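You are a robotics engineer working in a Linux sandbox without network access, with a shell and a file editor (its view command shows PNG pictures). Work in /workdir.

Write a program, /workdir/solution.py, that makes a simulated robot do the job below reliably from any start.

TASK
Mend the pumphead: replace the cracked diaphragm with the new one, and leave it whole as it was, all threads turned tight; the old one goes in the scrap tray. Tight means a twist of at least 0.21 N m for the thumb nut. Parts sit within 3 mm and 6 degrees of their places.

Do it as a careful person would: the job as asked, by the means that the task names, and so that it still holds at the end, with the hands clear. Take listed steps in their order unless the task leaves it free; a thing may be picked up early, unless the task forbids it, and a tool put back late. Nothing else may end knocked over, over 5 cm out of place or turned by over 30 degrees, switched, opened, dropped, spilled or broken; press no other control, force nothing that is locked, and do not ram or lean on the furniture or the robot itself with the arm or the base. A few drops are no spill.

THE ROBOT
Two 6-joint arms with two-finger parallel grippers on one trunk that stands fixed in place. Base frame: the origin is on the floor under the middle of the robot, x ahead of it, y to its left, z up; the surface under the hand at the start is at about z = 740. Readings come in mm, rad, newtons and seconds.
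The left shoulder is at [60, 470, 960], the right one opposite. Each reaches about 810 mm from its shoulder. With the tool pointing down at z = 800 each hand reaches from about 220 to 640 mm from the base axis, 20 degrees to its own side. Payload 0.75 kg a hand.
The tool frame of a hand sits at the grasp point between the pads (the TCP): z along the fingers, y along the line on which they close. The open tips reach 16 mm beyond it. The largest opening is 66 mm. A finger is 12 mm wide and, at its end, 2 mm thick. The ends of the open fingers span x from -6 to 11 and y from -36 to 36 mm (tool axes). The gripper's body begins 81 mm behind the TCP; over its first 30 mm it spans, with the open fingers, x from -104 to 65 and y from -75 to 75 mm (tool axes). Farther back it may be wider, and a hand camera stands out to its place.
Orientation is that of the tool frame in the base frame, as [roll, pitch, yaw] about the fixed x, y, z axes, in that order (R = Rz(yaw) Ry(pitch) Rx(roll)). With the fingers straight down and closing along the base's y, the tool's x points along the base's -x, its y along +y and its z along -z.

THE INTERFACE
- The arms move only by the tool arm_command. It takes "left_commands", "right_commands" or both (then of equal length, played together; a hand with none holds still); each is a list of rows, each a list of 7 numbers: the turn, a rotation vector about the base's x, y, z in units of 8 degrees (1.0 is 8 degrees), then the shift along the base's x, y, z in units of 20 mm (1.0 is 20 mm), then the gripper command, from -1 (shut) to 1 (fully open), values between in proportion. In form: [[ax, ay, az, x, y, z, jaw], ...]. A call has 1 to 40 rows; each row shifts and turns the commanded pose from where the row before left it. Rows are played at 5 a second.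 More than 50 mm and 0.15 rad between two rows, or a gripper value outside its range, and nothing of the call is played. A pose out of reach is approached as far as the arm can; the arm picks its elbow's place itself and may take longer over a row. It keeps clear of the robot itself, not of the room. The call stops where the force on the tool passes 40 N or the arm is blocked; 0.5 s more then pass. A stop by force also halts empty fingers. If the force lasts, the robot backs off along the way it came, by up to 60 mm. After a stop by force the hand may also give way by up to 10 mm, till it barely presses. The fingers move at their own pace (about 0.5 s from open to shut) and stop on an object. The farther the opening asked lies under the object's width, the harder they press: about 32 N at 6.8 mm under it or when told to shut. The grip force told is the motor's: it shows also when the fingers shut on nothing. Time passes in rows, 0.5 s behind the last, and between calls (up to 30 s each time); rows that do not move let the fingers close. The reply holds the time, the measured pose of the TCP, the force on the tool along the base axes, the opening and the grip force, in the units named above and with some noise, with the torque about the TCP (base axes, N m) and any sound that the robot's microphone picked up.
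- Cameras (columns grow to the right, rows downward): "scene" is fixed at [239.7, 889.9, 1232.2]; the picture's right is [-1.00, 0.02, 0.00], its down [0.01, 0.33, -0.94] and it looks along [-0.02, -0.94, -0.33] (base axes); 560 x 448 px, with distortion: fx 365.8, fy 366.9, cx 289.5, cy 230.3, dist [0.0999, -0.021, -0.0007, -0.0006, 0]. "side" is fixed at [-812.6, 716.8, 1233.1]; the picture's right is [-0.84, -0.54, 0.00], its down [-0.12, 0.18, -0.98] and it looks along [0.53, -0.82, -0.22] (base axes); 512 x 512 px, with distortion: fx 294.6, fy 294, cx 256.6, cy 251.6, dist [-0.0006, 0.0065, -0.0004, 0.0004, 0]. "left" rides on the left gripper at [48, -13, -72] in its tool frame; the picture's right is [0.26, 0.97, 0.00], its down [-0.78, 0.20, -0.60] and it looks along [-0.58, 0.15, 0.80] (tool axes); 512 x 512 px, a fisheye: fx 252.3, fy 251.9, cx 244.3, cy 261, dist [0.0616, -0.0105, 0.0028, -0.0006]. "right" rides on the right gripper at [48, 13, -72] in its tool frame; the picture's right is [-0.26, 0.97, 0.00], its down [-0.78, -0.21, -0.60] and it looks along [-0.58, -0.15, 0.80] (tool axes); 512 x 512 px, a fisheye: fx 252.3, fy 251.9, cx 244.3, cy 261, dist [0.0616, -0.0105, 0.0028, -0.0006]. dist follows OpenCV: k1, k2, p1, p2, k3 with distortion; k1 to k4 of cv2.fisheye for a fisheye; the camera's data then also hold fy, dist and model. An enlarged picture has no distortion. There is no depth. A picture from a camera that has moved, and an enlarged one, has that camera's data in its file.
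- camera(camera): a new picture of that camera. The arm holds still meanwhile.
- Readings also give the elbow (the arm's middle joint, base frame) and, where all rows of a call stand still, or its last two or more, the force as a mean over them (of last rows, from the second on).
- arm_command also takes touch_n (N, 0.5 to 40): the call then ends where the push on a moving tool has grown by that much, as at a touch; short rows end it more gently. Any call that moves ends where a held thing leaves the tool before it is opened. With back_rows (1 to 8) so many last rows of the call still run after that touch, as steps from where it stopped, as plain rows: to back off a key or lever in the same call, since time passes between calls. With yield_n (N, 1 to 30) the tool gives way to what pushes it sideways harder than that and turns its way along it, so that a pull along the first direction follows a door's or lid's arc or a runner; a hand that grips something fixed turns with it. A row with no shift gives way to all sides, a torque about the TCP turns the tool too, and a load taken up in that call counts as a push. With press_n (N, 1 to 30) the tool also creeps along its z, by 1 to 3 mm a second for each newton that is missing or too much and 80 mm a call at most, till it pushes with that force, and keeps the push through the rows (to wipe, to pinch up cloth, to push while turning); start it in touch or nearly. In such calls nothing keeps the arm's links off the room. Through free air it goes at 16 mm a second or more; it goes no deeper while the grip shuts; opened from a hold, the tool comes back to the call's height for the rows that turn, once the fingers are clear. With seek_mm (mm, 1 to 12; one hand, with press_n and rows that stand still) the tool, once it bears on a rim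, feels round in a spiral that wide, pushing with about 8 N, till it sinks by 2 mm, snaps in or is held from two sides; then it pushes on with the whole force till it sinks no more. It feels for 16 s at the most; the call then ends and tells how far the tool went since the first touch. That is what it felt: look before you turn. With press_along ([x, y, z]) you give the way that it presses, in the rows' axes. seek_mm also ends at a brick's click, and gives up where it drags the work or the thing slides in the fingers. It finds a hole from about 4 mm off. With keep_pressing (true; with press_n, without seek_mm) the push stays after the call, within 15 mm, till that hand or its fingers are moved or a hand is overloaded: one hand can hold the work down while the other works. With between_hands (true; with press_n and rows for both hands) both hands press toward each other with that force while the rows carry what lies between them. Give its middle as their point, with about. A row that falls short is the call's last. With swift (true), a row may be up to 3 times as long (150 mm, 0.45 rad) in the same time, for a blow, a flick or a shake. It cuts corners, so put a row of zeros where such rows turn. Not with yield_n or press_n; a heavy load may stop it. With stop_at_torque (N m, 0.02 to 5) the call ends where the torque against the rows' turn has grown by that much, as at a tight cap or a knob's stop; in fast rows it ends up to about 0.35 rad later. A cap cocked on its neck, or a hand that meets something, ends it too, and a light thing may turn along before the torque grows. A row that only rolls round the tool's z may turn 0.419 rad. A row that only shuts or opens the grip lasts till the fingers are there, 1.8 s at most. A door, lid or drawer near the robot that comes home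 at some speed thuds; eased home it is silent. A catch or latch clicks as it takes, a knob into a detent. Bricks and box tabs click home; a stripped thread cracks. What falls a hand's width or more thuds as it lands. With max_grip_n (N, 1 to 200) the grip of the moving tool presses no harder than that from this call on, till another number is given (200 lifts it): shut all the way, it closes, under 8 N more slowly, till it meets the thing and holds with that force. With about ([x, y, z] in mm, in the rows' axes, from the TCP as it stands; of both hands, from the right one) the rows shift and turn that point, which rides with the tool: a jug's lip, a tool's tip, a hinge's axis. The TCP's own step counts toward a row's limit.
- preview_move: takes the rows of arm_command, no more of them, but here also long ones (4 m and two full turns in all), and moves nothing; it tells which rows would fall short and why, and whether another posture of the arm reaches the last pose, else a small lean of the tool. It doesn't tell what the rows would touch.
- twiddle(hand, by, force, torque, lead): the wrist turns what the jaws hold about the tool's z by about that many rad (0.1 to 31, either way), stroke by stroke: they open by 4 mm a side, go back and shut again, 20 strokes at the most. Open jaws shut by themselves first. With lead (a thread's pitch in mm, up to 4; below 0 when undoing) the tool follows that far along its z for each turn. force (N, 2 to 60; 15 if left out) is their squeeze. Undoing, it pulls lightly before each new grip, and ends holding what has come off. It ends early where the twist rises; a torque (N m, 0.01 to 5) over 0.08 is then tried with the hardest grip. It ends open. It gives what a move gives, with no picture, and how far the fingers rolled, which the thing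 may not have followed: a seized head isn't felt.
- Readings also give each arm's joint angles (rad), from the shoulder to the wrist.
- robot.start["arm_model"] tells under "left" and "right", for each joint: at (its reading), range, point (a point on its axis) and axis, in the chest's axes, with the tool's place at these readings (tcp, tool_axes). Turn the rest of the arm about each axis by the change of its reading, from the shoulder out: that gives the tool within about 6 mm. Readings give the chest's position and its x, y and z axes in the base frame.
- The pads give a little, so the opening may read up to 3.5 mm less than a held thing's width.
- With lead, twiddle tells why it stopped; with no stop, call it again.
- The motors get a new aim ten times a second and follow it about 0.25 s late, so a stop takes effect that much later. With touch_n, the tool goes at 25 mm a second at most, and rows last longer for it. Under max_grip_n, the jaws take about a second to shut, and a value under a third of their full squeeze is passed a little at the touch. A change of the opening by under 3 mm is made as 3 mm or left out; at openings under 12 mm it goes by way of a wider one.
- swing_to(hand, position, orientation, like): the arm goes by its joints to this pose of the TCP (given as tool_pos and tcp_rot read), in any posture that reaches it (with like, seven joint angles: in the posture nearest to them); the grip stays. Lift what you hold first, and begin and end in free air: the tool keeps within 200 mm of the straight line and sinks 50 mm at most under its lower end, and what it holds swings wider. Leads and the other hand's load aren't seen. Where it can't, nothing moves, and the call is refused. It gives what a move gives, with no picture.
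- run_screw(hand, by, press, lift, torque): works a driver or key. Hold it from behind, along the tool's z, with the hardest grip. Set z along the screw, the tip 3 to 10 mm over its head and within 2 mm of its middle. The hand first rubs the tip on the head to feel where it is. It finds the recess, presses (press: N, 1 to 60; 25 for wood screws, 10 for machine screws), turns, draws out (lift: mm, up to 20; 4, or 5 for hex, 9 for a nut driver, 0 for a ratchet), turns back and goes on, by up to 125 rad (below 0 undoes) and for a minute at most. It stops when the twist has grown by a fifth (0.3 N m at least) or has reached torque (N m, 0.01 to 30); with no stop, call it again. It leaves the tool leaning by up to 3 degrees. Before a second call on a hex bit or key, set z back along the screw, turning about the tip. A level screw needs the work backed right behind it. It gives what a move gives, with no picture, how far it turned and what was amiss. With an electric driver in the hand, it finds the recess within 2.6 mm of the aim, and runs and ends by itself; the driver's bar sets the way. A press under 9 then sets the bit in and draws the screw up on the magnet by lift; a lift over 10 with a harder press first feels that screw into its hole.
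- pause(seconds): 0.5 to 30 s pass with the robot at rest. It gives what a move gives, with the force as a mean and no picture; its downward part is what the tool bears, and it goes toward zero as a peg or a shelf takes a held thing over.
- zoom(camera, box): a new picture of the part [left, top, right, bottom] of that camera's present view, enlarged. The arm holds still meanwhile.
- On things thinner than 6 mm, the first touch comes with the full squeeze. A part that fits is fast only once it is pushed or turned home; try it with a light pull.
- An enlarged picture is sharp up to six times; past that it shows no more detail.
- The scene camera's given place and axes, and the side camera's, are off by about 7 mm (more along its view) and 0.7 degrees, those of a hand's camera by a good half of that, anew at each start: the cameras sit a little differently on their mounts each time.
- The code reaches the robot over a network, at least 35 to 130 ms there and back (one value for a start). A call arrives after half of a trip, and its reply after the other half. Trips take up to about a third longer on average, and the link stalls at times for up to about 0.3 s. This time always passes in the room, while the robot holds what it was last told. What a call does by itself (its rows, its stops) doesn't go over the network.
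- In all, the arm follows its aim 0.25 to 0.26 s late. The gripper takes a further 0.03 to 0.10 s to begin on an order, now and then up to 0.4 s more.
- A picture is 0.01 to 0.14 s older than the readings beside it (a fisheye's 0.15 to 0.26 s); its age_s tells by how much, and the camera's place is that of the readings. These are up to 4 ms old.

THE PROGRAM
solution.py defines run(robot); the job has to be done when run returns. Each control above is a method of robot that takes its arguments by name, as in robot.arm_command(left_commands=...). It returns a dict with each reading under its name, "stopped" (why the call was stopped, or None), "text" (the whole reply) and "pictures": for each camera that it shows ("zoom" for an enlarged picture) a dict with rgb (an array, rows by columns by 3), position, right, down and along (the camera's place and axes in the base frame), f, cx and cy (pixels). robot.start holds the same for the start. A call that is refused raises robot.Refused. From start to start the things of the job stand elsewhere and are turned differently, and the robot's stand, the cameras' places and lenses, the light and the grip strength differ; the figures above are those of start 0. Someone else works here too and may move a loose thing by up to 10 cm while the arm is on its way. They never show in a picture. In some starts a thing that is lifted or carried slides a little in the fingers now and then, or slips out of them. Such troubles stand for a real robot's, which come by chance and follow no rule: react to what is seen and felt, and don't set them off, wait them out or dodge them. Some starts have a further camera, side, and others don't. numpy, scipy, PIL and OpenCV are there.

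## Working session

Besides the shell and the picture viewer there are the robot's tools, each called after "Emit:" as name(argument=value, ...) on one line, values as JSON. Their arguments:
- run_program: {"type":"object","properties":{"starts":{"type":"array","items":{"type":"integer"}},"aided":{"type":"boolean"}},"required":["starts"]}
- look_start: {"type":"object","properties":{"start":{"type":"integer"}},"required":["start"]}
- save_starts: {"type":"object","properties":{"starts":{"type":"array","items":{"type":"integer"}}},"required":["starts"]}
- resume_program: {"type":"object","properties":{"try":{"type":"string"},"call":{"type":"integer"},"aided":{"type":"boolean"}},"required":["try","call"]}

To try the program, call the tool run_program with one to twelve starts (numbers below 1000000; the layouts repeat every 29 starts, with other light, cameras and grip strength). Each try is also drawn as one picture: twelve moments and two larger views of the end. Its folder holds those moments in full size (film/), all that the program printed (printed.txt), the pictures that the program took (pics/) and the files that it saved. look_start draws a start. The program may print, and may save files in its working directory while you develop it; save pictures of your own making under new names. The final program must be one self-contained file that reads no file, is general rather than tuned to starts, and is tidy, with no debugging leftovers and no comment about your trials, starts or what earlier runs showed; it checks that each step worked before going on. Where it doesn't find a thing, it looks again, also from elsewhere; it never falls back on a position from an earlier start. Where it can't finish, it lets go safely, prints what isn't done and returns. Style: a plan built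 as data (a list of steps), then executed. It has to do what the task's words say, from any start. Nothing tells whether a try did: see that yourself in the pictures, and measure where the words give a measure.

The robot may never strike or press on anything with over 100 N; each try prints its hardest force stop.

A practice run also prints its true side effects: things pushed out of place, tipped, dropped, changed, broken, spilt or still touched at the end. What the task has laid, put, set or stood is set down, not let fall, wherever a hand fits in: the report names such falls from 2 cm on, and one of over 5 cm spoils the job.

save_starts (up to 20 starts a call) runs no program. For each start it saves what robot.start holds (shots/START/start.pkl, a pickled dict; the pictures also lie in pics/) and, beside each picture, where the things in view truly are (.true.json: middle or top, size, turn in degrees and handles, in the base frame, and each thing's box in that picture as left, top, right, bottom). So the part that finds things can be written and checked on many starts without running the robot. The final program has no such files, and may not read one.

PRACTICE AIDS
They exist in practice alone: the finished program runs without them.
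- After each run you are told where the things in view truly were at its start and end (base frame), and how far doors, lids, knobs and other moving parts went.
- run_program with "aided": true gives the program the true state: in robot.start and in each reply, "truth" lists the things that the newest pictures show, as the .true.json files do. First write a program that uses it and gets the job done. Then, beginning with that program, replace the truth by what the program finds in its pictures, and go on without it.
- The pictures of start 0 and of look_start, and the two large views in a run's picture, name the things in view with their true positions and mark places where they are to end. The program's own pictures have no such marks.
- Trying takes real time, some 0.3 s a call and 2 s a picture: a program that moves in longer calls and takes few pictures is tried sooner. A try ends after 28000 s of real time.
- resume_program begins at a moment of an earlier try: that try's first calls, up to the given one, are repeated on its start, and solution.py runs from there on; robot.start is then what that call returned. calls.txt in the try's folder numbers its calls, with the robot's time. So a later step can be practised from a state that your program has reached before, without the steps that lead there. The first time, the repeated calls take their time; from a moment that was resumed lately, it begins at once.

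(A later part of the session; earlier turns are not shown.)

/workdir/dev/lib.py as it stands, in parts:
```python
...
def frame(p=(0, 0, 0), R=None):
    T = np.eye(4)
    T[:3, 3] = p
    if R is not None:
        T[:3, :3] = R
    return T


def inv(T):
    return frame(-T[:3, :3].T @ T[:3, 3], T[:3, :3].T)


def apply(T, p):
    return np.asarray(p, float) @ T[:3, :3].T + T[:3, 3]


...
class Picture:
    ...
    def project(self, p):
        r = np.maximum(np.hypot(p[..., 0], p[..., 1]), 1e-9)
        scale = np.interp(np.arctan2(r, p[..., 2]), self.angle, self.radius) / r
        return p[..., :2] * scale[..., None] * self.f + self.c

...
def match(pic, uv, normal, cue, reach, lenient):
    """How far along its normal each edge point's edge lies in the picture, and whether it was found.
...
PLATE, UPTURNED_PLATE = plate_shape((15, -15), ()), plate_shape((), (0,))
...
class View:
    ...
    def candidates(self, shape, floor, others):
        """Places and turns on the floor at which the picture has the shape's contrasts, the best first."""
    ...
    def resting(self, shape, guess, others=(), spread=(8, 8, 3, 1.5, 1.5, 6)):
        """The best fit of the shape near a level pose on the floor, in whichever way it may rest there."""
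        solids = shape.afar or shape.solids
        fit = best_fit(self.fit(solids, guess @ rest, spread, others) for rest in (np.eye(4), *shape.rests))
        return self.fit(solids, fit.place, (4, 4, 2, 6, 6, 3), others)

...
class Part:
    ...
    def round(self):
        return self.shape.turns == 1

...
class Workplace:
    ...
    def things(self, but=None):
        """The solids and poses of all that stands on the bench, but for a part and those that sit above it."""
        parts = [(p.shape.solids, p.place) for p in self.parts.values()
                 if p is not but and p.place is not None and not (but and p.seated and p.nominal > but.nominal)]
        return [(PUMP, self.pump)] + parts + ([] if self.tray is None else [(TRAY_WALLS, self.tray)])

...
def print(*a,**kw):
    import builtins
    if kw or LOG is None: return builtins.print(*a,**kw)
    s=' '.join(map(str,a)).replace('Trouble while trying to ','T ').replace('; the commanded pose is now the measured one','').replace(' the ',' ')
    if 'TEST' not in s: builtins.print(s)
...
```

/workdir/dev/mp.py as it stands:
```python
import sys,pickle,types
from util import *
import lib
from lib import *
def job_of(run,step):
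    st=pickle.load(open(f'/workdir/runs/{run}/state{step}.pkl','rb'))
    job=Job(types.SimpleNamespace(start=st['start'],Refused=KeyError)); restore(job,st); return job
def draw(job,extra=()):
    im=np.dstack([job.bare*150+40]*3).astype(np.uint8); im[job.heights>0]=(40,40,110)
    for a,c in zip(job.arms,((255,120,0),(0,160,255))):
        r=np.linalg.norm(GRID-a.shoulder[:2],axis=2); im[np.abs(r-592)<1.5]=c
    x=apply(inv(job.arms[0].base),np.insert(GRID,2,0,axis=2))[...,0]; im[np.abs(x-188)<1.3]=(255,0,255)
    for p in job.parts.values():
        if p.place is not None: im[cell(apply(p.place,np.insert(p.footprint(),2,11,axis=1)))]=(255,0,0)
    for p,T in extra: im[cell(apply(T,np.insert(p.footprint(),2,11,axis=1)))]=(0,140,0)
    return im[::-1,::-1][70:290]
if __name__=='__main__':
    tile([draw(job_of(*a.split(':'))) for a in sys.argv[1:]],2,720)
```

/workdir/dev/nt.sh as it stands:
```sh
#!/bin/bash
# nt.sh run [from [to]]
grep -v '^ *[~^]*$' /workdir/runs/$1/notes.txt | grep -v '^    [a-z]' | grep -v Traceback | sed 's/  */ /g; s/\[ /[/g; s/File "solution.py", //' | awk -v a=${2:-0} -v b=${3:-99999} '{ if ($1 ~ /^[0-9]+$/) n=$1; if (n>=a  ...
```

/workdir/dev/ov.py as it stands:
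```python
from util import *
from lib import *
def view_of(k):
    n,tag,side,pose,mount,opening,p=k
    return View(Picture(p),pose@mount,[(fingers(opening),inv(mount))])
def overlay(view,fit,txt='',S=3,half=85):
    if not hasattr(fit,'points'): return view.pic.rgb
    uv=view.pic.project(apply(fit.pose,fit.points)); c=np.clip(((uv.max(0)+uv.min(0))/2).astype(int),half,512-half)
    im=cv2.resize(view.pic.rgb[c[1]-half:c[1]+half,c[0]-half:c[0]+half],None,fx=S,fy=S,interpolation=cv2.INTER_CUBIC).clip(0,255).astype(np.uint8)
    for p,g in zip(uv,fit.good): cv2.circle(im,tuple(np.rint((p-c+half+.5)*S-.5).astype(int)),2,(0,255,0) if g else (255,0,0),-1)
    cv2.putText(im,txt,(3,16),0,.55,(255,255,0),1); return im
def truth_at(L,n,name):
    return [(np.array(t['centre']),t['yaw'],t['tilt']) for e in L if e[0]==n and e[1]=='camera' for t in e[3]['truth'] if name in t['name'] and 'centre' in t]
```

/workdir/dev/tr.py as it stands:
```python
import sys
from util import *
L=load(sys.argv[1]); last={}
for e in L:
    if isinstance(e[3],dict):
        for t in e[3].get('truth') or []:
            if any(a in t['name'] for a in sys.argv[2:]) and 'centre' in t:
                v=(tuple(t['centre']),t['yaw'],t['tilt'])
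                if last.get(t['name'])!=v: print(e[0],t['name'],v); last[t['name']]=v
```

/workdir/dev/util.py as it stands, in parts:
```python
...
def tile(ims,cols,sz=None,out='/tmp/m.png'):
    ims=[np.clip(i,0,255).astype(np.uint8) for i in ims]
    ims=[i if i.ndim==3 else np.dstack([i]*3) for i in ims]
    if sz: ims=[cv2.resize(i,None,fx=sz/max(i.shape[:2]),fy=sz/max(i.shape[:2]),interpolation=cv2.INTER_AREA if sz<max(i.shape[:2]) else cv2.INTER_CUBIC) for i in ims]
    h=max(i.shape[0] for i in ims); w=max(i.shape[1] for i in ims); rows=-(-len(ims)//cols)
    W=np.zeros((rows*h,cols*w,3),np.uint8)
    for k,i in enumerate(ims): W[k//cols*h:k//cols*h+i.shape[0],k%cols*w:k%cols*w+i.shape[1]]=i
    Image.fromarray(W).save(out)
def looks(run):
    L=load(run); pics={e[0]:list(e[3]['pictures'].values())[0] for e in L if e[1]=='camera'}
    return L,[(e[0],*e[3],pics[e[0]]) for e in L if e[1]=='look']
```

Emit:
run_program(starts=[23,22,19,28,6,10], aided=true)

```text
start 23: the program ran to its end; ended at 3431 s after 1634 calls; force stops 0; side effects: dp nut0 on the floor; dp plate was dropped, not set down; dp cover was dropped, not set down; dp nut0 was dropped, not set down; picture: runs/033_start23/film.png
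truly, at the start (base frame, mm): new diaphragm middle [318.0, 309.0, 752.0], turned -92.0 degrees; valve plate middle [382.0, 70.0, 844.0], turned -90.0 degrees; head cover middle [382.0, 70.0, 862.0], turned -90.0 degrees; thumb nut middle [382.0, 109.0, 878.0], turned -90.0 degrees; thumb nut middle [382.0, 31.0, 878.0], turned -90.0 degrees; scrap tray top [392.0, -165.0, 744.0], turned 90.0 degrees; spare pump middle [382.0, 30.0, 810.0], turned -90.0 degrees; spares block middle [382.0, 240.0, 748.0], turned -90.0 degrees; scrap tray middle [392.0, -165.0, 752.0], turned -90.0 degrees; blue plug middle [403.0, 399.0, 746.0], turned 90.0 degrees; blue plug middle [403.0, 446.0, 746.0], turned 90.0 degrees; blue lead middle [309.0, 423.0, 743.0]; blue plug middle [403.0, 494.0, 746.0], turned 90.0 degrees; cold pack middle [352.0, -340.0, 748.0], turned -95.0 degrees; blue lead middle [309.0, 518.0, 743.0]; blue plug middle [403.0, 541.0, 746.0], turned 90.0 degrees
truly, at the end (base frame, mm): 
truly, parts that move: brown mailer left inner wall turns from 90 (shut) to 0 (open) degrees: 0 at the start, 0 to 0 on the way, 0 at the end; brown mailer left wall top turns from 90 (shut) to 0 (open) degrees: 0 at the start, 0 to 0 on the way, 0 at the end; brown mailer left outer wall turns from 90 (shut) to 0 (open) degrees: -0 at the start, -0 to -0 on the way, -0 at the end; brown mailer left front ear turns from 90 (shut) to 0 (open) degrees: -0 at the start, -0 to -0 on the way, -0 at the end; brown mailer left back ear turns from 90 (shut) to 0 (open) degrees: 0 at the start, 0 to 0 on the way, 0 at the end; brown mailer front wall turns from 90 (shut) to 0 (open) degrees: 0 at the start, 0 to 0 on the way, 0 at the end
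T put back valve plate: valve plate is wrong way round.
T screw on outer nut: outer nut is not in sight.
T screw on outer nut: outer nut is not in sight.
T screw on outer nut: outer nut is not in sight.
T screw on outer nut: outer nut is not in sight.
T screw on outer nut: outer nut is not in sight.
T screw on outer nut: outer nut is not in sight.
T screw on outer nut: outer nut is not in sight.
GAVE UP screw on outer nut

start 22: the program ran to its end; ended at 1952 s after 1020 calls; force stops 0; side effects: none; picture: runs/033_start22/film.png
truly, at the start (base frame, mm): new diaphragm middle [371.0, -14.0, 752.0], turned -121.0 degrees; valve plate middle [482.0, -80.0, 844.0], turned -90.0 degrees; head cover middle [482.0, -80.0, 862.0], turned -90.0 degrees; thumb nut middle [482.0, -41.0, 878.0], turned -90.0 degrees; thumb nut middle [482.0, -119.0, 878.0], turned -90.0 degrees; scrap tray top [492.0, -315.0, 744.0], turned 90.0 degrees; scrap tray middle [492.0, -315.0, 752.0], turned -90.0 degrees; spares block middle [482.0, 90.0, 748.0], turned -90.0 degrees; cold pack middle [452.0, -490.0, 748.0], turned -95.0 degrees; spare pump middle [482.0, -120.0, 810.0], turned -90.0 degrees; blue lead middle [409.0, 273.0, 743.0]; sample case middle [562.0, -490.0, 749.0], turned -86.0 degrees; blue plug middle [503.0, 249.0, 746.0], turned 90.0 degrees; brown mailer left inner wall middle [469.0, -606.0, 741.0], turned to 0.0 degrees (shut 90.0, open 0.0)
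truly, at the end (base frame, mm): 
truly, parts that move: brown mailer left inner wall turns from 90 (shut) to 0 (open) degrees: 0 at the start, 0 to 0 on the way, 0 at the end; brown mailer left wall top turns from 90 (shut) to 0 (open) degrees: 0 at the start, 0 to 0 on the way, 0 at the end; brown mailer left front ear turns from 90 (shut) to 0 (open) degrees: -0 at the start, -0 to -0 on the way, -0 at the end
T put in new diaphragm: new diaphragm is not where it was.
T put in new diaphragm: new diaphragm is not where it was.
T put in new diaphragm: fingers missed new diaphragm.
T put in new diaphragm: fingers missed new diaphragm.
T put in new diaphragm: fingers missed new diaphragm.
T put in new diaphragm: fingers missed new diaphragm.
T put in new diaphragm: fingers missed new diaphragm.
T put in new diaphragm: fingers missed new diaphragm.
GAVE UP put in new diaphragm

start 19: the program ran to its end; ended at 2205 s after 938 calls; force stops 0; side effects: dp new on the floor; picture: runs/033_start19/film.png
truly, at the start (base frame, mm): new diaphragm middle [327.0, -7.0, 752.0], turned 133.0 degrees; valve plate middle [432.0, -80.0, 844.0], turned -90.0 degrees; head cover middle [432.0, -80.0, 862.0], turned -90.0 degrees; thumb nut middle [432.0, -41.0, 878.0], turned -90.0 degrees; thumb nut middle [432.0, -119.0, 878.0], turned -90.0 degrees; scrap tray top [442.0, -315.0, 744.0], turned 90.0 degrees; scrap tray middle [442.0, -315.0, 752.0], turned -90.0 degrees; cold pack middle [402.0, -490.0, 748.0], turned -95.0 degrees; sample case middle [512.0, -490.0, 749.0], turned -86.0 degrees; spare pump middle [432.0, -120.0, 810.0], turned -90.0 degrees; spares block middle [432.0, 90.0, 748.0], turned -90.0 degrees; brown mailer left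 inner wall middle [419.0, -606.0, 741.0], turned to 0.0 degrees (shut 90.0, open 0.0); brown mailer left wall top middle [419.0, -640.0, 741.0], turned to 0.0 degrees (shut 90.0, open 0.0); blue lead middle [359.0, 273.0, 743.0]; blue plug middle [453.0, 249.0, 746.0], turned 90.0 degrees; brown mailer left outer wall middle [419.0, -675.0, 741.0], turned to -0.0 degrees (shut 90.0, open 0.0)
truly, at the end (base frame, mm): 
truly, parts that move: brown mailer left inner wall turns from 90 (shut) to 0 (open) degrees: 0 at the start, 0 to 0 on the way, 0 at the end; brown mailer left wall top turns from 90 (shut) to 0 (open) degrees: 0 at the start, 0 to 0 on the way, 0 at the end; brown mailer left outer wall turns from 90 (shut) to 0 (open) degrees: -0 at the start, -0 to -0 on the way, -0 at the end; brown mailer left front ear turns from 90 (shut) to 0 (open) degrees: -0 at the start, -0 to -0 on the way, -0 at the end
T put in new diaphragm: new diaphragm is not in sight.
T put in new diaphragm: new diaphragm is not in sight.
T put in new diaphragm: new diaphragm is not in sight.
T put in new diaphragm: new diaphragm is not in sight.
T put in new diaphragm: new diaphragm is not in sight.
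T put in new diaphragm: new diaphragm is not in sight.
T put in new diaphragm: new diaphragm is not in sight.
GAVE UP put in new diaphragm

start 28: the program ran to its end; ended at 2522 s after 1059 calls; force stops 0; side effects: dp new on the floor; picture: runs/033_start28/film.png
truly, at the start (base frame, mm): new diaphragm middle [305.0, 289.0, 752.0], turned -45.0 degrees; valve plate middle [332.0, 20.0, 844.0], turned -90.0 degrees; head cover middle [332.0, 20.0, 862.0], turned -90.0 degrees; thumb nut middle [332.0, 59.0, 878.0], turned -90.0 degrees; thumb nut middle [332.0, -19.0, 878.0], turned -90.0 degrees; scrap tray top [342.0, -215.0, 744.0], turned 90.0 degrees; spare pump middle [332.0, -20.0, 810.0], turned -90.0 degrees; spares block middle [332.0, 190.0, 748.0], turned -90.0 degrees; leaflet middle [545.0, -51.0, 873.0], turned -90.0 degrees; scrap tray middle [342.0, -215.0, 752.0], turned -90.0 degrees; blue plug middle [353.0, 350.0, 746.0], turned 90.0 degrees; blue lead middle [258.0, 373.0, 743.0]
truly, at the end (base frame, mm): 
truly, parts that move: brown mailer left inner wall turns from 90 (shut) to 0 (open) degrees: 0 at the start, 0 to 0 on the way, 0 at the end; brown mailer left wall top turns from 90 (shut) to 0 (open) degrees: 0 at the start, 0 to 0 on the way, 0 at the end; brown mailer left outer wall turns from 90 (shut) to 0 (open) degrees: -0 at the start, -0 to -0 on the way, -0 at the end; brown mailer left back ear turns from 90 (shut) to 0 (open) degrees: 0 at the start, 0 to 0 on the way, 0 at the end; brown mailer left front ear turns from 90 (shut) to 0 (open) degrees: -0 at the start, -0 to -0 on the way, -0 at the end; brown mailer left lid wing turns from 90 (shut) to 0 (open) degrees: 0 at the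 start, 0 to 0 on the way, 0 at the end
T lift off valve plate: valve plate slid toward fingertips.
T put in new diaphragm: new diaphragm is not in sight.
T put in new diaphragm: new diaphragm is not in sight.
T put in new diaphragm: new diaphragm is not in sight.
T put in new diaphragm: new diaphragm is not in sight.
T put in new diaphragm: new diaphragm is not in sight.
T put in new diaphragm: new diaphragm is not in sight.
T put in new diaphragm: new diaphragm is not in sight.
GAVE UP put in new diaphragm

start 6: the program ran to its end; ended at 2419 s after 1096 calls; force stops 0; side effects: dp nut1 on the floor; dp cover was dropped, not set down; dp plate was dropped, not set down; picture: runs/033_start6/film.png
truly, at the start (base frame, mm): new diaphragm middle [345.0, 211.0, 752.0], turned 17.0 degrees; valve plate middle [382.0, -30.0, 844.0], turned -90.0 degrees; head cover middle [382.0, -30.0, 862.0], turned -90.0 degrees; thumb nut middle [382.0, 9.0, 878.0], turned -90.0 degrees; thumb nut middle [382.0, -69.0, 878.0], turned -90.0 degrees; scrap tray top [392.0, -265.0, 744.0], turned 90.0 degrees; scrap tray middle [392.0, -265.0, 752.0], turned -90.0 degrees; leaflet middle [586.0, -127.0, 873.0], turned -92.0 degrees; spare pump middle [382.0, -70.0, 810.0], turned -90.0 degrees; sample case middle [462.0, -440.0, 749.0], turned -86.0 degrees; cold pack middle [352.0, -440.0, 748.0], turned -95.0 degrees; spares block middle [382.0, 140.0, 748.0], turned -90.0 degrees; brown mailer left inner wall middle [369.0, -556.0, 741.0], turned to 0.0 degrees (shut 90.0, open 0.0); blue lead middle [309.0, 323.0, 743.0]; blue plug middle [403.0, 299.0, 746.0], turned 90.0 degrees
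truly, at the end (base frame, mm): 
truly, parts that move: brown mailer left inner wall turns from 90 (shut) to 0 (open) degrees: 0 at the start, 0 to 0 on the way, 0 at the end; brown mailer left wall top turns from 90 (shut) to 0 (open) degrees: 0 at the start, 0 to 0 on the way, 0 at the end; brown mailer left outer wall turns from 90 (shut) to 0 (open) degrees: -0 at the start, -0 to -0 on the way, -0 at the end; brown mailer left front ear turns from 90 (shut) to 0 (open) degrees: -0 at the start, -0 to -0 on the way, -0 at the end; brown mailer left back ear turns from 90 (shut) to 0 (open) degrees: 0 at the start, 0 to 0 on the way, 0 at the end
T unscrew motor-side nut: stopped in row 7 (right hand): held thing left tool.
T unscrew outer nut: stopped in row 5 (left hand): held thing left tool.
T put in new diaphragm: new diaphragm is not where it was.
T put back valve plate: valve plate is not in sight.
T put back head cover: no hand can get at head cover.
T put back head cover: no hand can get at head cover.
T put back head cover: no hand can get at head cover.
T put back head cover: no hand can get at head cover.
T put back head cover: no hand can get at head cover.
T put back head cover: no hand can get at head cover.
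T put back head cover: no hand can get at head cover.
T put back head cover: no hand can get at head cover.
GAVE UP put back head cover

start 10: the program ran to its end; ended at 2147 s after 894 calls; force stops 0; side effects: none; picture: runs/033_start10/film.png
truly, at the start (base frame, mm): new diaphragm middle [286.0, 183.0, 752.0], turned -173.0 degrees; valve plate middle [382.0, 120.0, 844.0], turned -90.0 degrees; head cover middle [382.0, 120.0, 862.0], turned -90.0 degrees; thumb nut middle [382.0, 159.0, 878.0], turned -90.0 degrees; thumb nut middle [382.0, 81.0, 878.0], turned -90.0 degrees; scrap tray top [392.0, -115.0, 744.0], turned 90.0 degrees; spare pump middle [382.0, 80.0, 810.0], turned -90.0 degrees; scrap tray middle [392.0, -115.0, 752.0], turned -90.0 degrees; cold pack middle [352.0, -290.0, 748.0], turned -95.0 degrees; spares block middle [382.0, 290.0, 748.0], turned -90.0 degrees; sample case middle [462.0, -290.0, 749.0], turned -86.0 degrees; blue plug middle [403.0, 449.0, 746.0], turned 90.0 degrees; blue lead middle [309.0, 473.0, 743.0]; blue plug middle [403.0, 496.0, 746.0], turned 90.0 degrees
truly, at the end (base frame, mm): new diaphragm middle [368.0, 134.0, 843.0], turned 51.0 degrees; valve plate middle [475.0, 323.0, 758.0], turned 111.0 degrees; head cover middle [512.0, 199.0, 748.0], turned -90.0 degrees; thumb nut middle [262.0, 99.0, 748.0], turned 46.0 degrees; thumb nut middle [383.0, 369.0, 748.0], turned -133.0 degrees; cracked diaphragm middle [394.0, -112.0, 756.0], turned -180.0 degrees; scrap tray top [392.0, -115.0, 744.0], turned 90.0 degrees; brown mailer left inner wall middle [369.0, -406.0, 741.0], turned to 0.0 degrees (shut 90.0, open 0.0); brown mailer left wall top middle [369.0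, -440.0, 741.0], turned to 0.0 degrees (shut 90.0, open 0.0); blue plug middle [403.0, 449.0, 746.0], turned 90.0 degrees; blue lead middle [309.0, 473.0, 743.0]; brown mailer left outer wall middle [369.0, -475.0, 741.0], turned to -0.0 degrees (shut 90.0, open 0.0); cold pack middle [352.0, -290.0, 748.0], turned -95.0 degrees; brown mailer left front ear middle [280.0, -484.0, 741.0], turned to -0.0 degrees (shut 90.0, open 0.0); spares block middle [382.0, 290.0, 748.0], turned -90.0 degrees; blue plug middle [403.0, 496.0, 746.0], turned 90.0 degrees
truly, parts that move: brown mailer left inner wall turns from 90 (shut) to 0 (open) degrees: 0 at the start, 0 to 0 on the way, 0 at the end; brown mailer left wall top turns from 90 (shut) to 0 (open) degrees: 0 at the start, 0 to 0 on the way, 0 at the end; brown mailer left outer wall turns from 90 (shut) to 0 (open) degrees: -0 at the start, -0 to -0 on the way, -0 at the end; brown mailer left front ear turns from 90 (shut) to 0 (open) degrees: -0 at the start, -0 to -0 on the way, -0 at the end; brown mailer left back ear turns from 90 (shut) to 0 (open) degrees: 0 at the start, 0 to 0 on the way, 0 at the end; brown mailer front wall turns from 90 (shut) to 0 (open) degrees: 0 at the start, 0 to 0 on the way, 0 at the end; brown mailer left lid wing turns from 90 (shut) to 0 (open) degrees: 0 at the start, 0 to 0 on the way, 0 at the end
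T put in new diaphragm: new diaphragm is not in sight.
T put in new diaphragm: new diaphragm is not in sight.
T put in new diaphragm: new diaphragm is not in sight.
T put in new diaphragm: new diaphragm is not in sight.
T put in new diaphragm: new diaphragm is not in sight.
T put in new diaphragm: new diaphragm is not in sight.
T put in new diaphragm: new diaphragm is not in sight.
GAVE UP put in new diaphragm
```

```bash
cd /workdir/dev && cat > t73.py <<'E'
import pickle,glob,sys,re,numpy as np
def load(run):
    f=open(f'/workdir/runs/{run}/log.pkl','rb'); L=[]
    while True:
        try: L.append(pickle.load(f))
        except Exception: return L
rows=[]
for pat in sys.argv[1:]:
  for p in sorted(glob.glob(f'/workdir/runs/{pat}*/notes.txt')):
    run=p.split('/')[-2]; L=load(run); O=np.array([t['centre'] for t in L[0][3]['truth'] if t['name']=='head cover'][0]); O[2]=740
    for l in open(p):
        m=re.match(r'(\d+) TEST DROP (.*) \[(.*)\]',l)
        if m:
            n,name=int(m[1]),m[2]; key='thumb nut' if 'nut' in name else name
            after=[[(np.rint(t['centre']-O).astype(int).tolist(),t['tilt']) for t in f[3].get('truth') or [] if t['name']==key and 'centre' in t] for f in L if n+1<f[0]<n+45 and isinstance(f[3],dict)]
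            after=[a for a in after if a]; after=max(after,key=len) if after else None
            rows.append((name[-4:],run,n,np.rint(np.array(m[3].split(),float)).astype(int).tolist(),after))
for r in sorted(rows): print(*r)
E
python3 t73.py 032 033
```

```text
 nut 032_start23 166 [-98, 56, 166] [([0, 39, 138], 0), ([-815, 1682, -725], 90)]
 nut 032_start3 757 [-90, 23, 172] [([-52, 72, 14], 153), ([81, 189, 8], 0)]
 nut 032_start4 241 [-112, 10, 169] [([-984, 546, -725], 90), ([101, 88, 8], 0)]
 nut 032_start6 146 [-45, 2, 175] [([0, 39, 138], 0), ([471, -851, -732], 180)]
 nut 032_start8 156 [22, -61, 166] [([0, 39, 138], 0), ([122, 73, 8], 180)]
 nut 032_start8 788 [-70, 88, 174] [([-5, 335, -728], 44), ([122, 73, 8], 180)]
 nut 033_start23 1181 [14, 155, 171] [([-2, 852, -725], 90), ([-99, 77, 8], 0)]
late 032_start8 386 [-91, -182, 163] [([-116, -169, 20], 22)]
late 033_start10 343 [36, 65, 170] [([93, 203, 18], 163)]
late 033_start19 359 [74, -121, 171] None
late 033_start23 347 [53, 62, 165] [([224, -11, 10], 0)]
late 033_start23 719 [109, -75, 161] [([151, -27, 10], 0)]
late 033_start28 412 [154, 166, 167] [([153, 186, 20], 12)]
late 033_start6 435 [-102, -148, 170] [([-96, -147, 10], 0)]
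late 033_start6 769 [-17, -29, 172] [([-74, -53, 16], 12)]
over 032_start8 328 [-73, -119, 165] [([-75, -121, 14], 14)]
over 033_start19 304 [-41, -30, 165] None
over 033_start22 314 [-12, -8, 167] None
over 033_start23 295 [112, 80, 172] [([112, 80, 8], 0)]
over 033_start23 970 [26, 20, 166] [([116, 38, 8], 180)]
over 033_start28 300 [111, 122, 172] [([102, 116, 8], 0)]
over 033_start6 379 [-40, -67, 165] [([-131, -65, 18], 157)]
ragm 032_start10 376 [10, -71, 159] [([292, -173, 12], 25)]
ragm 032_start3 386 [15, -116, 163] [([167, -89, 12], 180)]
ragm 032_start3 585 [-10, 10, 164] [([-5, 11, 103], 0)]
ragm 033_start10 440 [-9, 7, 164] [([-14, 14, 103], 17)]
ragm 033_start19 419 [3, -52, 157] None
ragm 033_start19 524 [-34, 24, 159] None
ragm 033_start22 417 [5, -77, 160] None
ragm 033_start23 409 [4, -73, 157] [([146, -186, 12], 25)]
ragm 033_start23 504 [-44, 169, 160] [([-46, 169, 18], 0)]
ragm 033_start28 468 [2, -145, 157] [([160, -326, 12], 180)]
ragm 033_start28 562 [-2, 35, 163] None
ragm 033_start6 493 [2, -140, 159] [([86, -137, 12], 25)]
ragm 033_start6 584 [-53, 179, 162] [([13, 86, 12], 180)]
```

```bash
cd /workdir/dev && grep -n "STEP 7" ../runs/033_start22/notes.txt; W=150 ./nt.sh 033_start22 490 720 | grep -v "^ line\|check pump" | head -48; echo; W=150 ./nt.sh 033_start10 440 505 | grep -v "^ line" | head -12;  echo; grep -n "TEST DROP" ../runs/033_start6/notes.txt | tail -3; python3 tr.py 033_start6 cover plate | tail -5
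```

```text
182:496 === STEP 7 put in new diaphragm 748 53
491 down 1.5 [10.48 -236.68 3.79] [-3.6, -1.3, -0.7]
492 down 4 [12.63 -235.8 3.77] [3.7, 1.3, -0.1]
496 sight cracked diaphragm 0.76 69 [12.07 -236.17 3.3 ] 1.17 true 
496 === STEP 7 put in new diaphragm 748 53
496 choose new diaphragm 3.88 ('right', 0, np.float64(-1.62)) [-109.69 68.01 6.36]
500 sight new diaphragm 0.39 43 [-109.88 67.88 6.31] 21.07 true [-111 66 12] y-121 t0
<run_path>.Trouble: the new diaphragm is not where it was
512 seen new diaphragm 0.87 97 [-112.26 65.26 14.85] 3.36 0.0
515 again new diaphragm 0.93 82 [-112.23 65.06 13.7 ] 1.31
531 examine new diaphragm False [(139, 4), (155, 2)] true [-111 66 12] y-121 t0
531 choose new diaphragm 5.58 ('left', 9, np.float64(-2.0)) [-109.28 65.81 4.47]
537 sight new diaphragm 0.81 79 [-110.66 66.95 0. ] 1.11 true [-111 66 12] y-121 t0
540 sight new diaphragm 0.78 70 [-110.7 67.05 -0.74] 1.02 true [-111 66 12] y-121 t0
549 held new diaphragm 0.71 0.72 55 [-0.02 -0.16 -0.39 0.42 -0.02 -0. ] at [-109.8 64.77 16.76] 1.27 true [-111 66 12] y-121 t0
558 sight new diaphragm 0.56 59 [-142.34 85.77 343.98] 87.5 true [-111 66 12] y-121 t0
561 sight new diaphragm 0.43 45 [-140.65 79.63 344. ] 88.52 true [-111 66 12] y-121 t0
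<run_path>.Trouble: the new diaphragm is not where it was
569 spot new diaphragm left 0.12 False [-110. 100. 0. 0. 0. -60.]
572 held new diaphragm 0.62 0.62 47 at [-110.88 100.84 50.43] 0.23 true [-111 66 12] y-121 t0
576 held new diaphragm 0.71 0.71 54 at [-110.2 99.82 16.21] 0.3 true [-111 66 12] y-121 t0
579 held new diaphragm 0.7 0.69 54 at [-110.41 100.04 5.46] 0.17 true [-111 66 12] y-121 t0
580 down 1.5 [-109.46 99.52 -1.44] [2.9, -4.3, -1.1]
581 down 4 [-108.91 98.8 -1.45] [2.0, -4.2, 3.1]
585 sight new diaphragm 0.84 74 [-108.7 97.7 -0.72] 0.35 true [-111 66 12] y-121 t0
592 choose new diaphragm 0.13 ('left', 0, np.float64(-1.64)) [-108.7 97.7 -0.72]
597 sight new diaphragm 0.91 68 [-108.36 97.91 -0.61] 0.89 true [-111 66 12] y-121 t0
600 sight new diaphragm 0.75 66 [-108.52 98.14 -0.93] 1.55 true [-111 66 12] y-121 t0
611 held new diaphragm 0.65 0.67 49 [-0.09 0.32 0.45 0.37 -0.03 -0. ] at [-107.92 97.52 22.52] 1.89 true [-111 66 12] y-121 t0
620 sight new diaphragm 0.62 61 [-141.17 79.93 347.18] 88.87 true [-111 66 12] y-121 t0
623 sight new diaphragm 0.6 57 [-141.54 80.73 345.9 ] 92.32 true [-111 66 12] y-121 t0
626 sight new diaphragm 0.56 54 [-142.09 82.67 345.71] 90.77 true [-111 66 12] y-121 t0
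<run_path>.Trouble: the fingers missed the new diaphragm
643 spot new diaphragm left 0.51 False [-110. 100. 0. 0. 0. -60.]
646 held new diaphragm 0.32 0.47 36 at [-110.25 100.88 49.79] 0.18 true [-111 66 12] y-121 t0
650 held new diaphragm 0.49 0.66 48 [0.04 -0.27 -0.25 -2.74 0.07 0. ] at [-111.1 101.4 15.72] 2.72 true [-111 66 12] y-121 t0
653 held new diaphragm 0.67 0.68 50 at [-111.77 101.57 2.69] 0.45 true [-111 66 12] y-121 t0
655 down 1.5 [-110.31 100.24 -1.01] [1.4, -2.0, -1.5]
656 down 4 [-108.25 96.46 -1.2 ] [0.5, -1.9, -0.2]
660 sight new diaphragm 0.91 68 [-108.59 96.21 -0.88] 0.89 true [-111 66 12] y-121 t0
667 choose new diaphragm 0.11 ('left', 0, np.float64(-1.63)) [-108.59 96.21 -0.88]
672 sight new diaphragm 0.91 68 [-108.22 96.55 -0.55] 1.63 true [-111 66 12] y-121 t0
675 sight new diaphragm 0.75 66 [-108.6 96.34 -1.04] 1.59 true [-111 66 12] y-121 t0
683 held new diaphragm 0.66 0.69 51 [-0.01 0.02 -0.48 -1.01 0.08 -0. ] at [-107.91 95.34 14.55] 0.67 true [-111 66 12] y-121 t0
692 sight new diaphragm 0.58 58 [-141.58 79.68 347.62] 89.12 true [-111 66 12] y-121 t0
695 sight new diaphragm 0.56 54 [-141.72 80.16 347.78] 90.46 true [-111 66 12] y-121 t0
698 sight new diaphragm 0.56 53 [-142.83 83. 346.62] 88.43 true [-111 66 12] y-121 t0
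<run_path>.Trouble: the fingers missed the new diaphragm
711 spot new diaphragm left 0.11 False [-110. 100. 0. 0. 0. -60.]

440 TEST DROP new diaphragm [-8.76 6.61 163.67]
<run_path>.Trouble: TEST
452 check pump 0.88 125 [-0.13 -0.1 3.93 0.97 0.09 -0.08]
455 at seat? new diaphragm 0.53 39 [-0.47 0.26 81.39] 0.86 true [-14 14 103] y51 t17
458 seen new diaphragm 0.65 75 [273. -314.15 98.73] 25.3 0.0
461 seen new diaphragm 0.59 37 [50.76 123.45 107.01] 25.7 0.0
464 seen new diaphragm 0.6 45 [271.43 -275.44 98.98] 23.97 0.0
464 seen new diaphragm 0.55 25 [35.27 195.97 104.65] 24.06 0.0
467 seen new diaphragm 0.69 48 [-1.07 130.81 102.71] 25.14 0.0
470 again new diaphragm 0.19 22 [-1.76 128.51 103.96] 27.82
473 again new diaphragm 0.23 23 [-1.69 136.21 104.27] 25.04
479 seen new diaphragm 0.74 75 [258.51 176.78 7.1 ] 25.76 210.0

257:    travel(arm,arm.leaned(frame(A[:3,3]*s+B[:3,3]*(1-s),(A if s>.5 else B)[:3,:3]))); note('TEST DROP',arm.part.name,(arm.pose@arm.held)[:3,3]); arm.grip(arm.part.opening); arm.grip(0); raise Trouble('TEST')
312:769 TEST DROP valve plate [-16.59 -29.12 171.9 ]
321:    travel(arm,arm.leaned(frame(A[:3,3]*s+B[:3,3]*(1-s),(A if s>.5 else B)[:3,:3]))); note('TEST DROP',arm.part.name,(arm.pose@arm.held)[:3,3]); arm.grip(arm.part.opening); arm.grip(0); raise Trouble('TEST')
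992 valve plate ((383.0, -30.0, 856.0), -90.0, 0)
993 valve plate ((383.0, -29.0, 854.0), -90.0, 0)
994 valve plate ((381.0, -30.0, 847.0), -90.0, 0)
995 valve plate ((382.0, -30.0, 845.0), -90.0, 0)
998 valve plate ((382.0, -30.0, 844.0), -90.0, 0)
```

```bash
cd /workdir/dev && grep -h "examine.*diaphragm" -H ../runs/0[23]*/notes.txt | sed 's/..\/runs\///; s/\/notes.txt//' | cut -c1-150; cat > t74.py <<'E'
from ov import *
import sys
ims=[]
for run,a,b,p in (('033_start22',516,531,[-111,66,12]),('033_start6',600,640,[13,86,12]),('033_start10',452,464,[-14,14,103])):
    L,K=looks(run)
    for k in [k for k in K if a<=k[0]<=b and (run=='033_start10' or 'look_at' in k[1])][:4]:
        v=view_of(k); u=np.rint(v.pic.project(apply(inv(v.camera),p))).astype(int); h=45 if p[2]<50 else 80
        ims.append(v.pic.rgb[u[1]-h:u[1]+h,u[0]-h:u[0]+h])
tile(ims,4,330)
E
python3 t74.py
```

```text
027_start15:703 examine new diaphragm False [(186, 24), (20, 5)] true [-80 119  12] y13 t25
027_start15:1322 examine new diaphragm False [(82, 0), (202, 1)] true [231 197  12] y-124 t180
032_start10:431 examine cracked diaphragm False [(102, 26), (-40, 1)] true [ 305 -171   12] y-177 t25
032_start3:421 examine cracked diaphragm False [(89, 3), (166, 5)] true [167 -89  12] y125 t180
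032_start3:456 examine cracked diaphragm True [(163, 3), (84, 3)] true [168 -89  12] y125 t180
032_start3:618 examine new diaphragm False [(130, 1), (87, 2)] true [ -5  11 103] y34 t0
032_start8:499 examine new diaphragm False [(224, 23), (25, 6)] true [-159  -15   12] y-19 t25
033_start19:465 examine cracked diaphragm False [(245, 23), (42, 8)] true 
033_start22:448 examine cracked diaphragm False [(62, 5), (151, 6)] true 
033_start22:531 examine new diaphragm False [(139, 4), (155, 2)] true [-111   66   12] y-121 t0
033_start23:441 examine cracked diaphragm False [(274, 23), (69, 8)] true [ 141 -191   12] y-119 t25
033_start23:534 examine new diaphragm False [(168, 4), (158, 1)] true [-46 169  18] y-92 t0
033_start28:499 examine cracked diaphragm False [(94, 2), (220, 2)] true [ 160 -326   12] y133 t180
033_start6:524 examine cracked diaphragm False [(204, 24), (22, 3)] true [  86 -137   12] y10 t25
033_start6:618 examine new diaphragm False [(64, 1), (143, 2)] true [13 86 12] y118 t180
033_start6:713 examine new diaphragm False [(198, 26), (6, 4)] true [-99  25  12] y-52 t26
```

View /tmp/m.png

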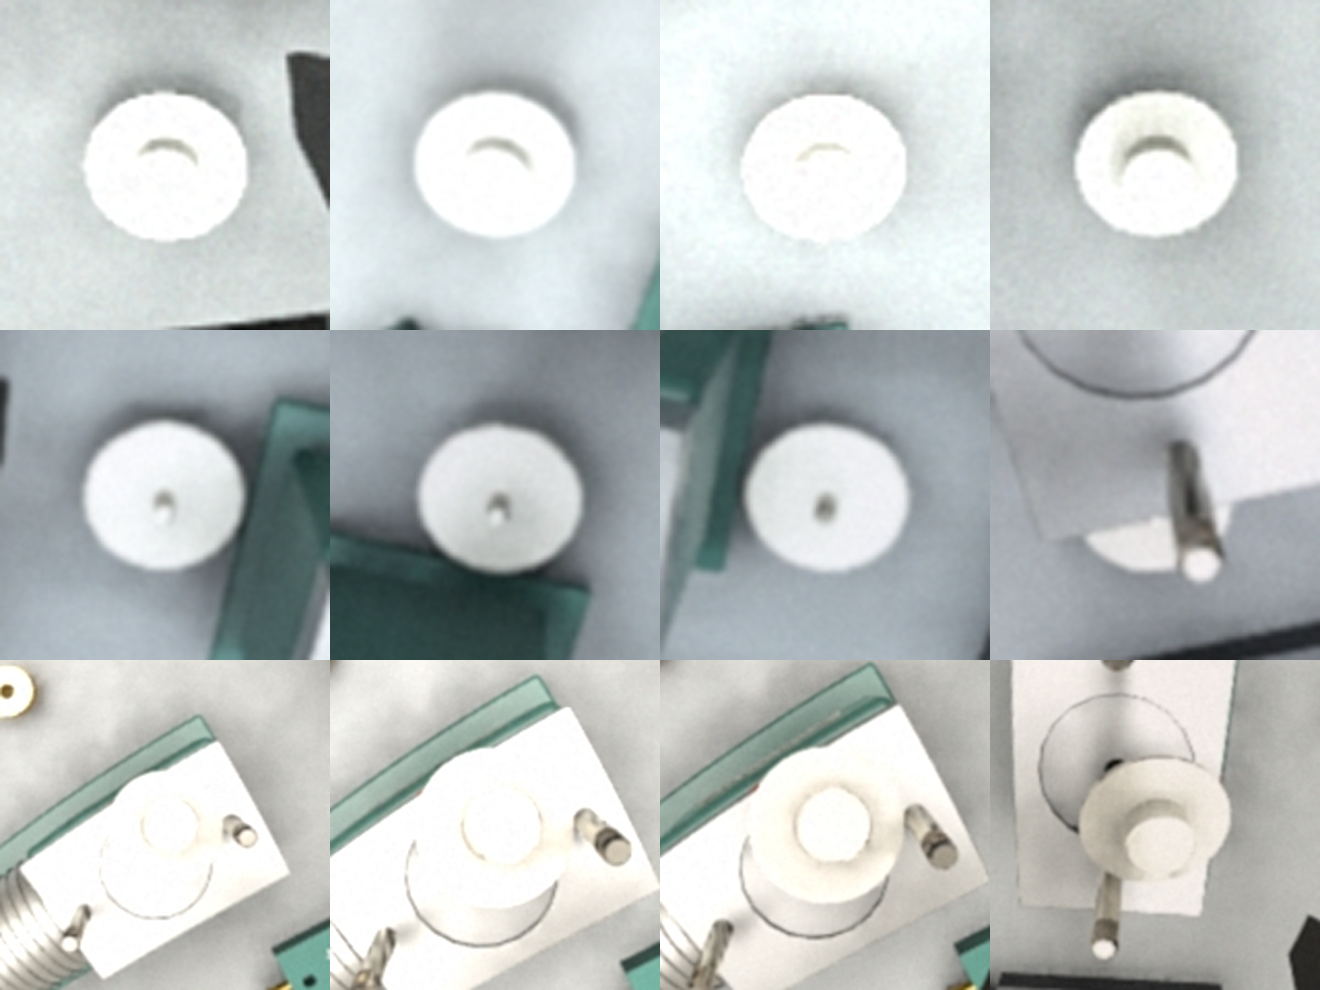

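```bash
cd /workdir/dev && W=150 ./nt.sh 033_start6 140 260 | grep -A6 "left the tool" | grep -v "^ line\|check pump\|Trouble"; W=150 ./nt.sh 033_start6 379 420 | grep -v "^ line\|check pump" | head -8; W=150 ./nt.sh 033_start6 769 965 | grep -v "^ line\|check pump" | head -24; W=150 ./nt.sh 033_start6 1000 1020 | grep -v "^ line\|check pump" | head; python3 tr.py 033_start6 cover | tail -3; python3 - <<'E'
from ov import *
L,K=looks('033_start6')
ks=[k for k in K if 778<=k[0]<=790][:2]+[k for k in K if k[0]>1005][:1]
tile([k[-1]['rgb'] for k in ks],3,512)
E
```

```text
152 >> arm_command {} stopped in row 7 (right hand): the held thing left the tool; the commanded pose is now the measured one []
165 at seat? motor-side nut 0.09 8 [0.5 -36.09 139.92] 0.67 true [0 39 138] y-90 t0 [13 -29 142] y-23 t42
168 seen motor-side nut 0.6 39 [325.9 84.05 5.95] 90.05 275.0
171 seen motor-side nut 0.74 68 [14.54 -27.87 143.58] 26.18 0.0
174 again motor-side nut 0.71 44 [13.4 -29.73 143.69] 90.92
188 examine motor-side nut False [(44, 29), (-26, 23)] true [0 39 138] y-90 t0 [13 -29 142] y-23 t42
379 TEST DROP head cover [-40.36 -67. 165.16]
<run_path>.Trouble: TEST
393 seen head cover 0.95 213 [-129.81 -64.81 20.81] 19.51 0.0
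396 again head cover 0.92 170 [-129.95 -64.91 18.23] 22.87
408 examine head cover False [(236, 21), (216, 22), (326, 21), (305, 22)] true [-131 -65 18] y-103 t157
408 === STEP 5 lift off valve plate 654 52
408 choose valve plate 1.31 ('right', 0, np.float64(0.65)) [0. 0. 94.]
412 sight valve plate 0.73 122 [0.19 -0.49 94.29] 0.17 true [0 0 104] y-90 t0
769 TEST DROP valve plate [-16.59 -29.12 171.9 ]
<run_path>.Trouble: TEST
783 at seat? valve plate 0.5 65 [-6. 2.61 102.11] 1.42 true [-74 -53 16] y-85 t12
789 seen valve plate 0.61 57 [-189.96 -101.61 8.89] 1.5 0.0
789 seen valve plate 0.59 106 [4.27 1.46 112.8 ] 15.9 0.0
812 seen valve plate 0.56 98 [-72.86 352.04 17.24] 26.17 0.0
<run_path>.Trouble: the valve plate is not in sight
837 at seat? valve plate 0.5 65 [-5.95 2.51 101.99] 1.39 true [-74 -53 16] y-85 t12
843 seen valve plate 0.58 60 [-189.89 -100.88 8.71] 1.87 0.0
853 seen valve plate 0.69 147 [-74.28 -53.05 17.48] 11.95 0.0
856 again valve plate 0.76 177 [-73. -53.48 18.32] 16.08
869 examine valve plate False [(339, 11), (345, 11), (195, 12), (205, 12)] true [-74 -53 16] y-85 t12
869 choose valve plate inf None [-71.62 -53.48 7.01]
869 choose valve plate inf None [-71.62 -53.48 7.01]
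869 choose valve plate 63.77 ('right', 24, np.float64(1.95)) [-96.82 -140.47 0. ]
869 drag valve plate right [-23.29 -86.93 0. ] [-75.63 -51.52 43.22] 13.75 true [-74 -53 16] y-85 t12
873 dragging [2.75 4.51 0.6 ] [-0.9, -0.4, 10.7] true [-72 -49 16] y-88 t13
875 dragging [-20.87 -74.21 -5.45] [-0.9, 2.7, 9.9] true [-87 -94 10] y-91 t0
876 dragging [-24.96 -86.3 23.7 ] [-0.2, -0.7, -2.4] true [-88 -95 10] y-91 t0
880 seen valve plate 0.82 158 [-87.8 -95.73 11.14] 0.78 0.0
883 again valve plate 0.82 168 [-87.22 -95.51 9.72] 2.19
896 examine valve plate False [(316, 1), (307, 1), (171, 0), (164, 0)] true [-88 -95 10] y-91 t0
896 choose valve plate inf None [-87.17 -95.05 1.34]
896 choose valve plate inf None [-87.17 -95.05 1.34]
1001 sight valve plate 0.76 126 [0.08 -0.64 94.17] 0.37 true [0 0 104] y-90 t0
1017 examine valve plate False [(314, 0), (272, 1), (218, 0), (183, 0)] true [0 0 104] y-90 t0
1017 === STEP 9 put back head cover 2071 367
1017 choose head cover inf None [-133.49 -64.74 9.26]
1017 choose head cover inf None [-133.49 -64.74 9.26]
1017 choose head cover 81.59 ('right', 7, np.float64(0.56)) [-100.7 -117.38 0. ]
1017 drag head cover right [30. -51.96 0. ] [-128.92 -61.95 41.3 ] 0.0 true [-152 -59 8] y-110 t180
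679 head cover ((251.0, -91.0, 748.0), -112.0, 180)
770 head cover ((230.0, -89.0, 748.0), -111.0, 180)
874 head cover ((230.0, -89.0, 748.0), -110.0, 180)
```

View /tmp/m.png

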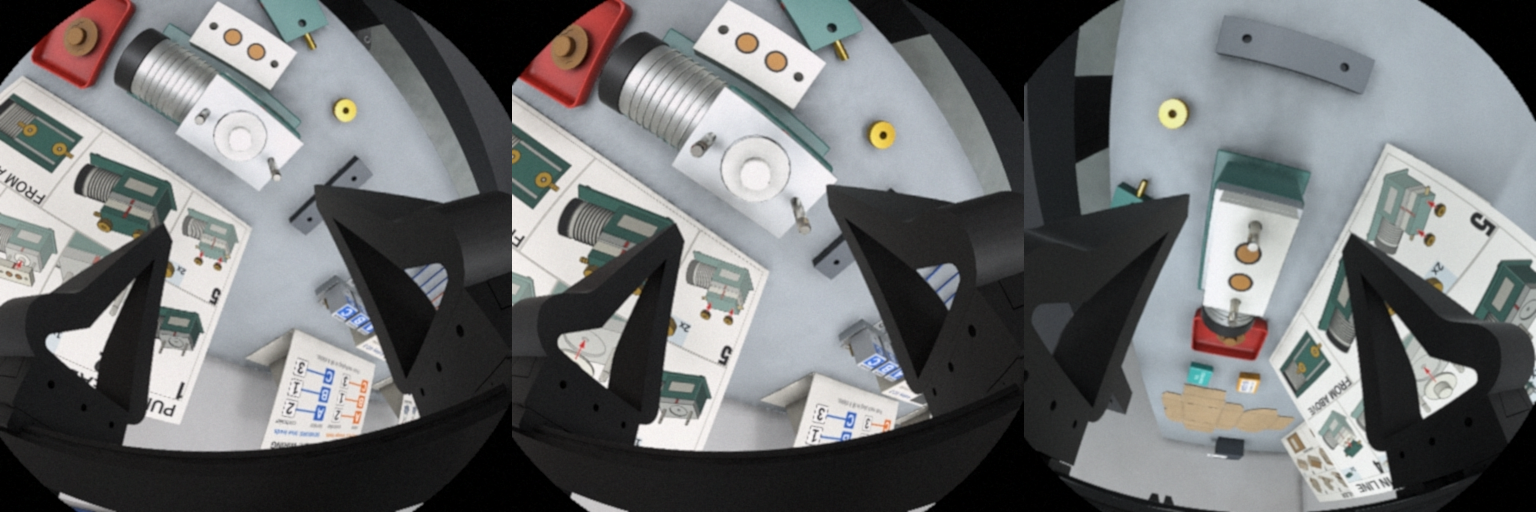

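```bash
cd /workdir/dev && W=150 ./nt.sh 033_start6 897 965 | grep -v "^ line\|check pump\|inf None\|seen\|again" | head -24;  W=150 ./nt.sh 033_start6 1018 1060 | grep -v "^ line\|check pump" | head -12; cat > t75.py <<'E'
from ov import *
from mp import job_of
job=job_of('033_start6',8); L,K=looks('033_start6'); K={k[0]:k for k in K}; p=job.parts['valve plate']
for n in [n for n in K if 784<=n<=800]:
    v=view_of(K[n]); c=v.candidates(PLATE,0,job.things(p)); f=v.resting(PLATE,frame([-74,-53,0]),job.things(p))
    print(n,[np.rint(T[:2,3]).astype(int).tolist() for T in c],round(f.share,2),f.count)
E
python3 t75.py
```

```text
900 dragging [1.16 1.37 -0.86] [-2.5, -3.2, 4.3] true [-87 -93 10] y-91 t0
901 dragging [-7.4 -26.03 -0.84] [0.5, 2.2, 5.8] true [-90 -107 10] y-91 t0
902 dragging [-7.47 -31.27 28.3 ] [1.4, 2.3, -1.8] true [-90 -107 10] y-91 t0
922 examine valve plate False [(331, 0), (323, 0), (191, 0), (186, 0)] true [-90 -107 10] y-91 t0
922 choose valve plate 95.51 ('right', 24, np.float64(1.82)) [-90.59 -108.14 1.12]
926 sight valve plate 0.56 99 [-89.3 -109.86 -0.55] 0.38 true [-90 -107 10] y-91 t0
929 sight valve plate 0.53 93 [-89.54 -110.52 -0.66] 0.5 true [-90 -107 10] y-91 t0
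940 held valve plate 0.28 0.72 116 [0.05 0.31 0.91 0.36 0.03 0.07] at [-89.69 -109.35 20.89] 0.39 true [-90 -106 31] y-91 t0
940 spot valve plate right 5.09 False [-110. -160. 0. 0. 0. 0.]
943 held valve plate 0.31 0.77 125 [0.03 -0.07 -2.7 -3.85 -0.04 -0.1 ] at [-111.42 -161.05 46.21] 4.09 true [-111 -158 56] y-90 t4
947 held valve plate 0.62 0.66 92 at [-108.07 -157.2 18.42] 0.61 true [-108 -154 29] y-90 t1
950 held valve plate 0.73 0.73 118 at [-109.31 -160.08 5.2 ] 0.26 true [-109 -156 16] y-90 t0
951 down 1.5 [-106.64 -158.46 -0.07] [1.1, 0.2, -0.3]
952 down 4 [-106.4 -158.4 -0.11] [0.7, -1.3, 5.8]
956 sight valve plate 0.67 118 [-105.97 -158. -0.6 ] 0.23 true [-106 -155 10] y-91 t0
956 choose valve plate 8.26 ('right', 0, np.float64(0.65)) [-105.97 -158. -0.6 ]
960 sight valve plate 0.94 152 [-106.38 -156.81 -0.05] 0.23 true [-106 -155 10] y-91 t0
963 sight valve plate 0.93 151 [-106.23 -156.91 -0.03] 0.39 true [-106 -155 10] y-91 t0
1021 dragging [-0.62 0.51 -9.09] [0.5, 0.1, 0.3] true [-152 -59 8] y-110 t180
1022 dragging [27.97 -51.35 -17.32] [1.3, -0.5, -0.8] true [-152 -59 8] y-110 t180
1023 dragging [29.77 -46.71 26.57] [1.7, 3.7, -2.2] true [-152 -59 8] y-110 t180
1027 seen head cover 0.81 170 [-152. -58.67 5.41] 2.89 0.0
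1030 again head cover 0.9 155 [-151.13 -60.2 9.21] 0.88
1042 examine head cover True [(325, 2), (301, 2), (289, 2), (209, 2)] true [-152 -59 8] y-110 t180
1042 choose head cover inf None [-152.58 -59.48 -0.68]
1042 choose head cover inf None [-152.58 -59.48 -0.68]
1042 choose head cover 51.88 ('right', 7, np.float64(0.24)) [-107.32 -137.51 0. ]
1042 choose head cover 12.78 ('right', 14, np.float64(0.23)) [-119.97 -180.3 0. ]
1042 choose head cover 50.38 ('right', 14, np.float64(0.59)) [-88.68 -123.2 0. ]
1042 choose head cover 52.22 ('right', 7, np.float64(0.45)) [-89.82 -167.82 0. ]
786 [[150, -168], [305, 142], [277, 147], [-125, 52], [252, 154], [127, -183], [247, 59], [162, -226]] 0.68 168
789 [[59, 83], [-141, 66], [-6, 238], [21, 238], [-174, 81], [-176, 56], [-176, -57], [-199, -97]] 0.66 95
794 [[-127, 62], [323, -133], [38, 115], [246, -25], [193, -118], [151, -233], [198, -170], [133, -168]] 0.75 88
799 [[-116, 57], [-86, 69], [-108, -163], [-123, 109], [-141, 152], [-133, 12], [-126, 202], [-158, 114]] 0.77 162
```

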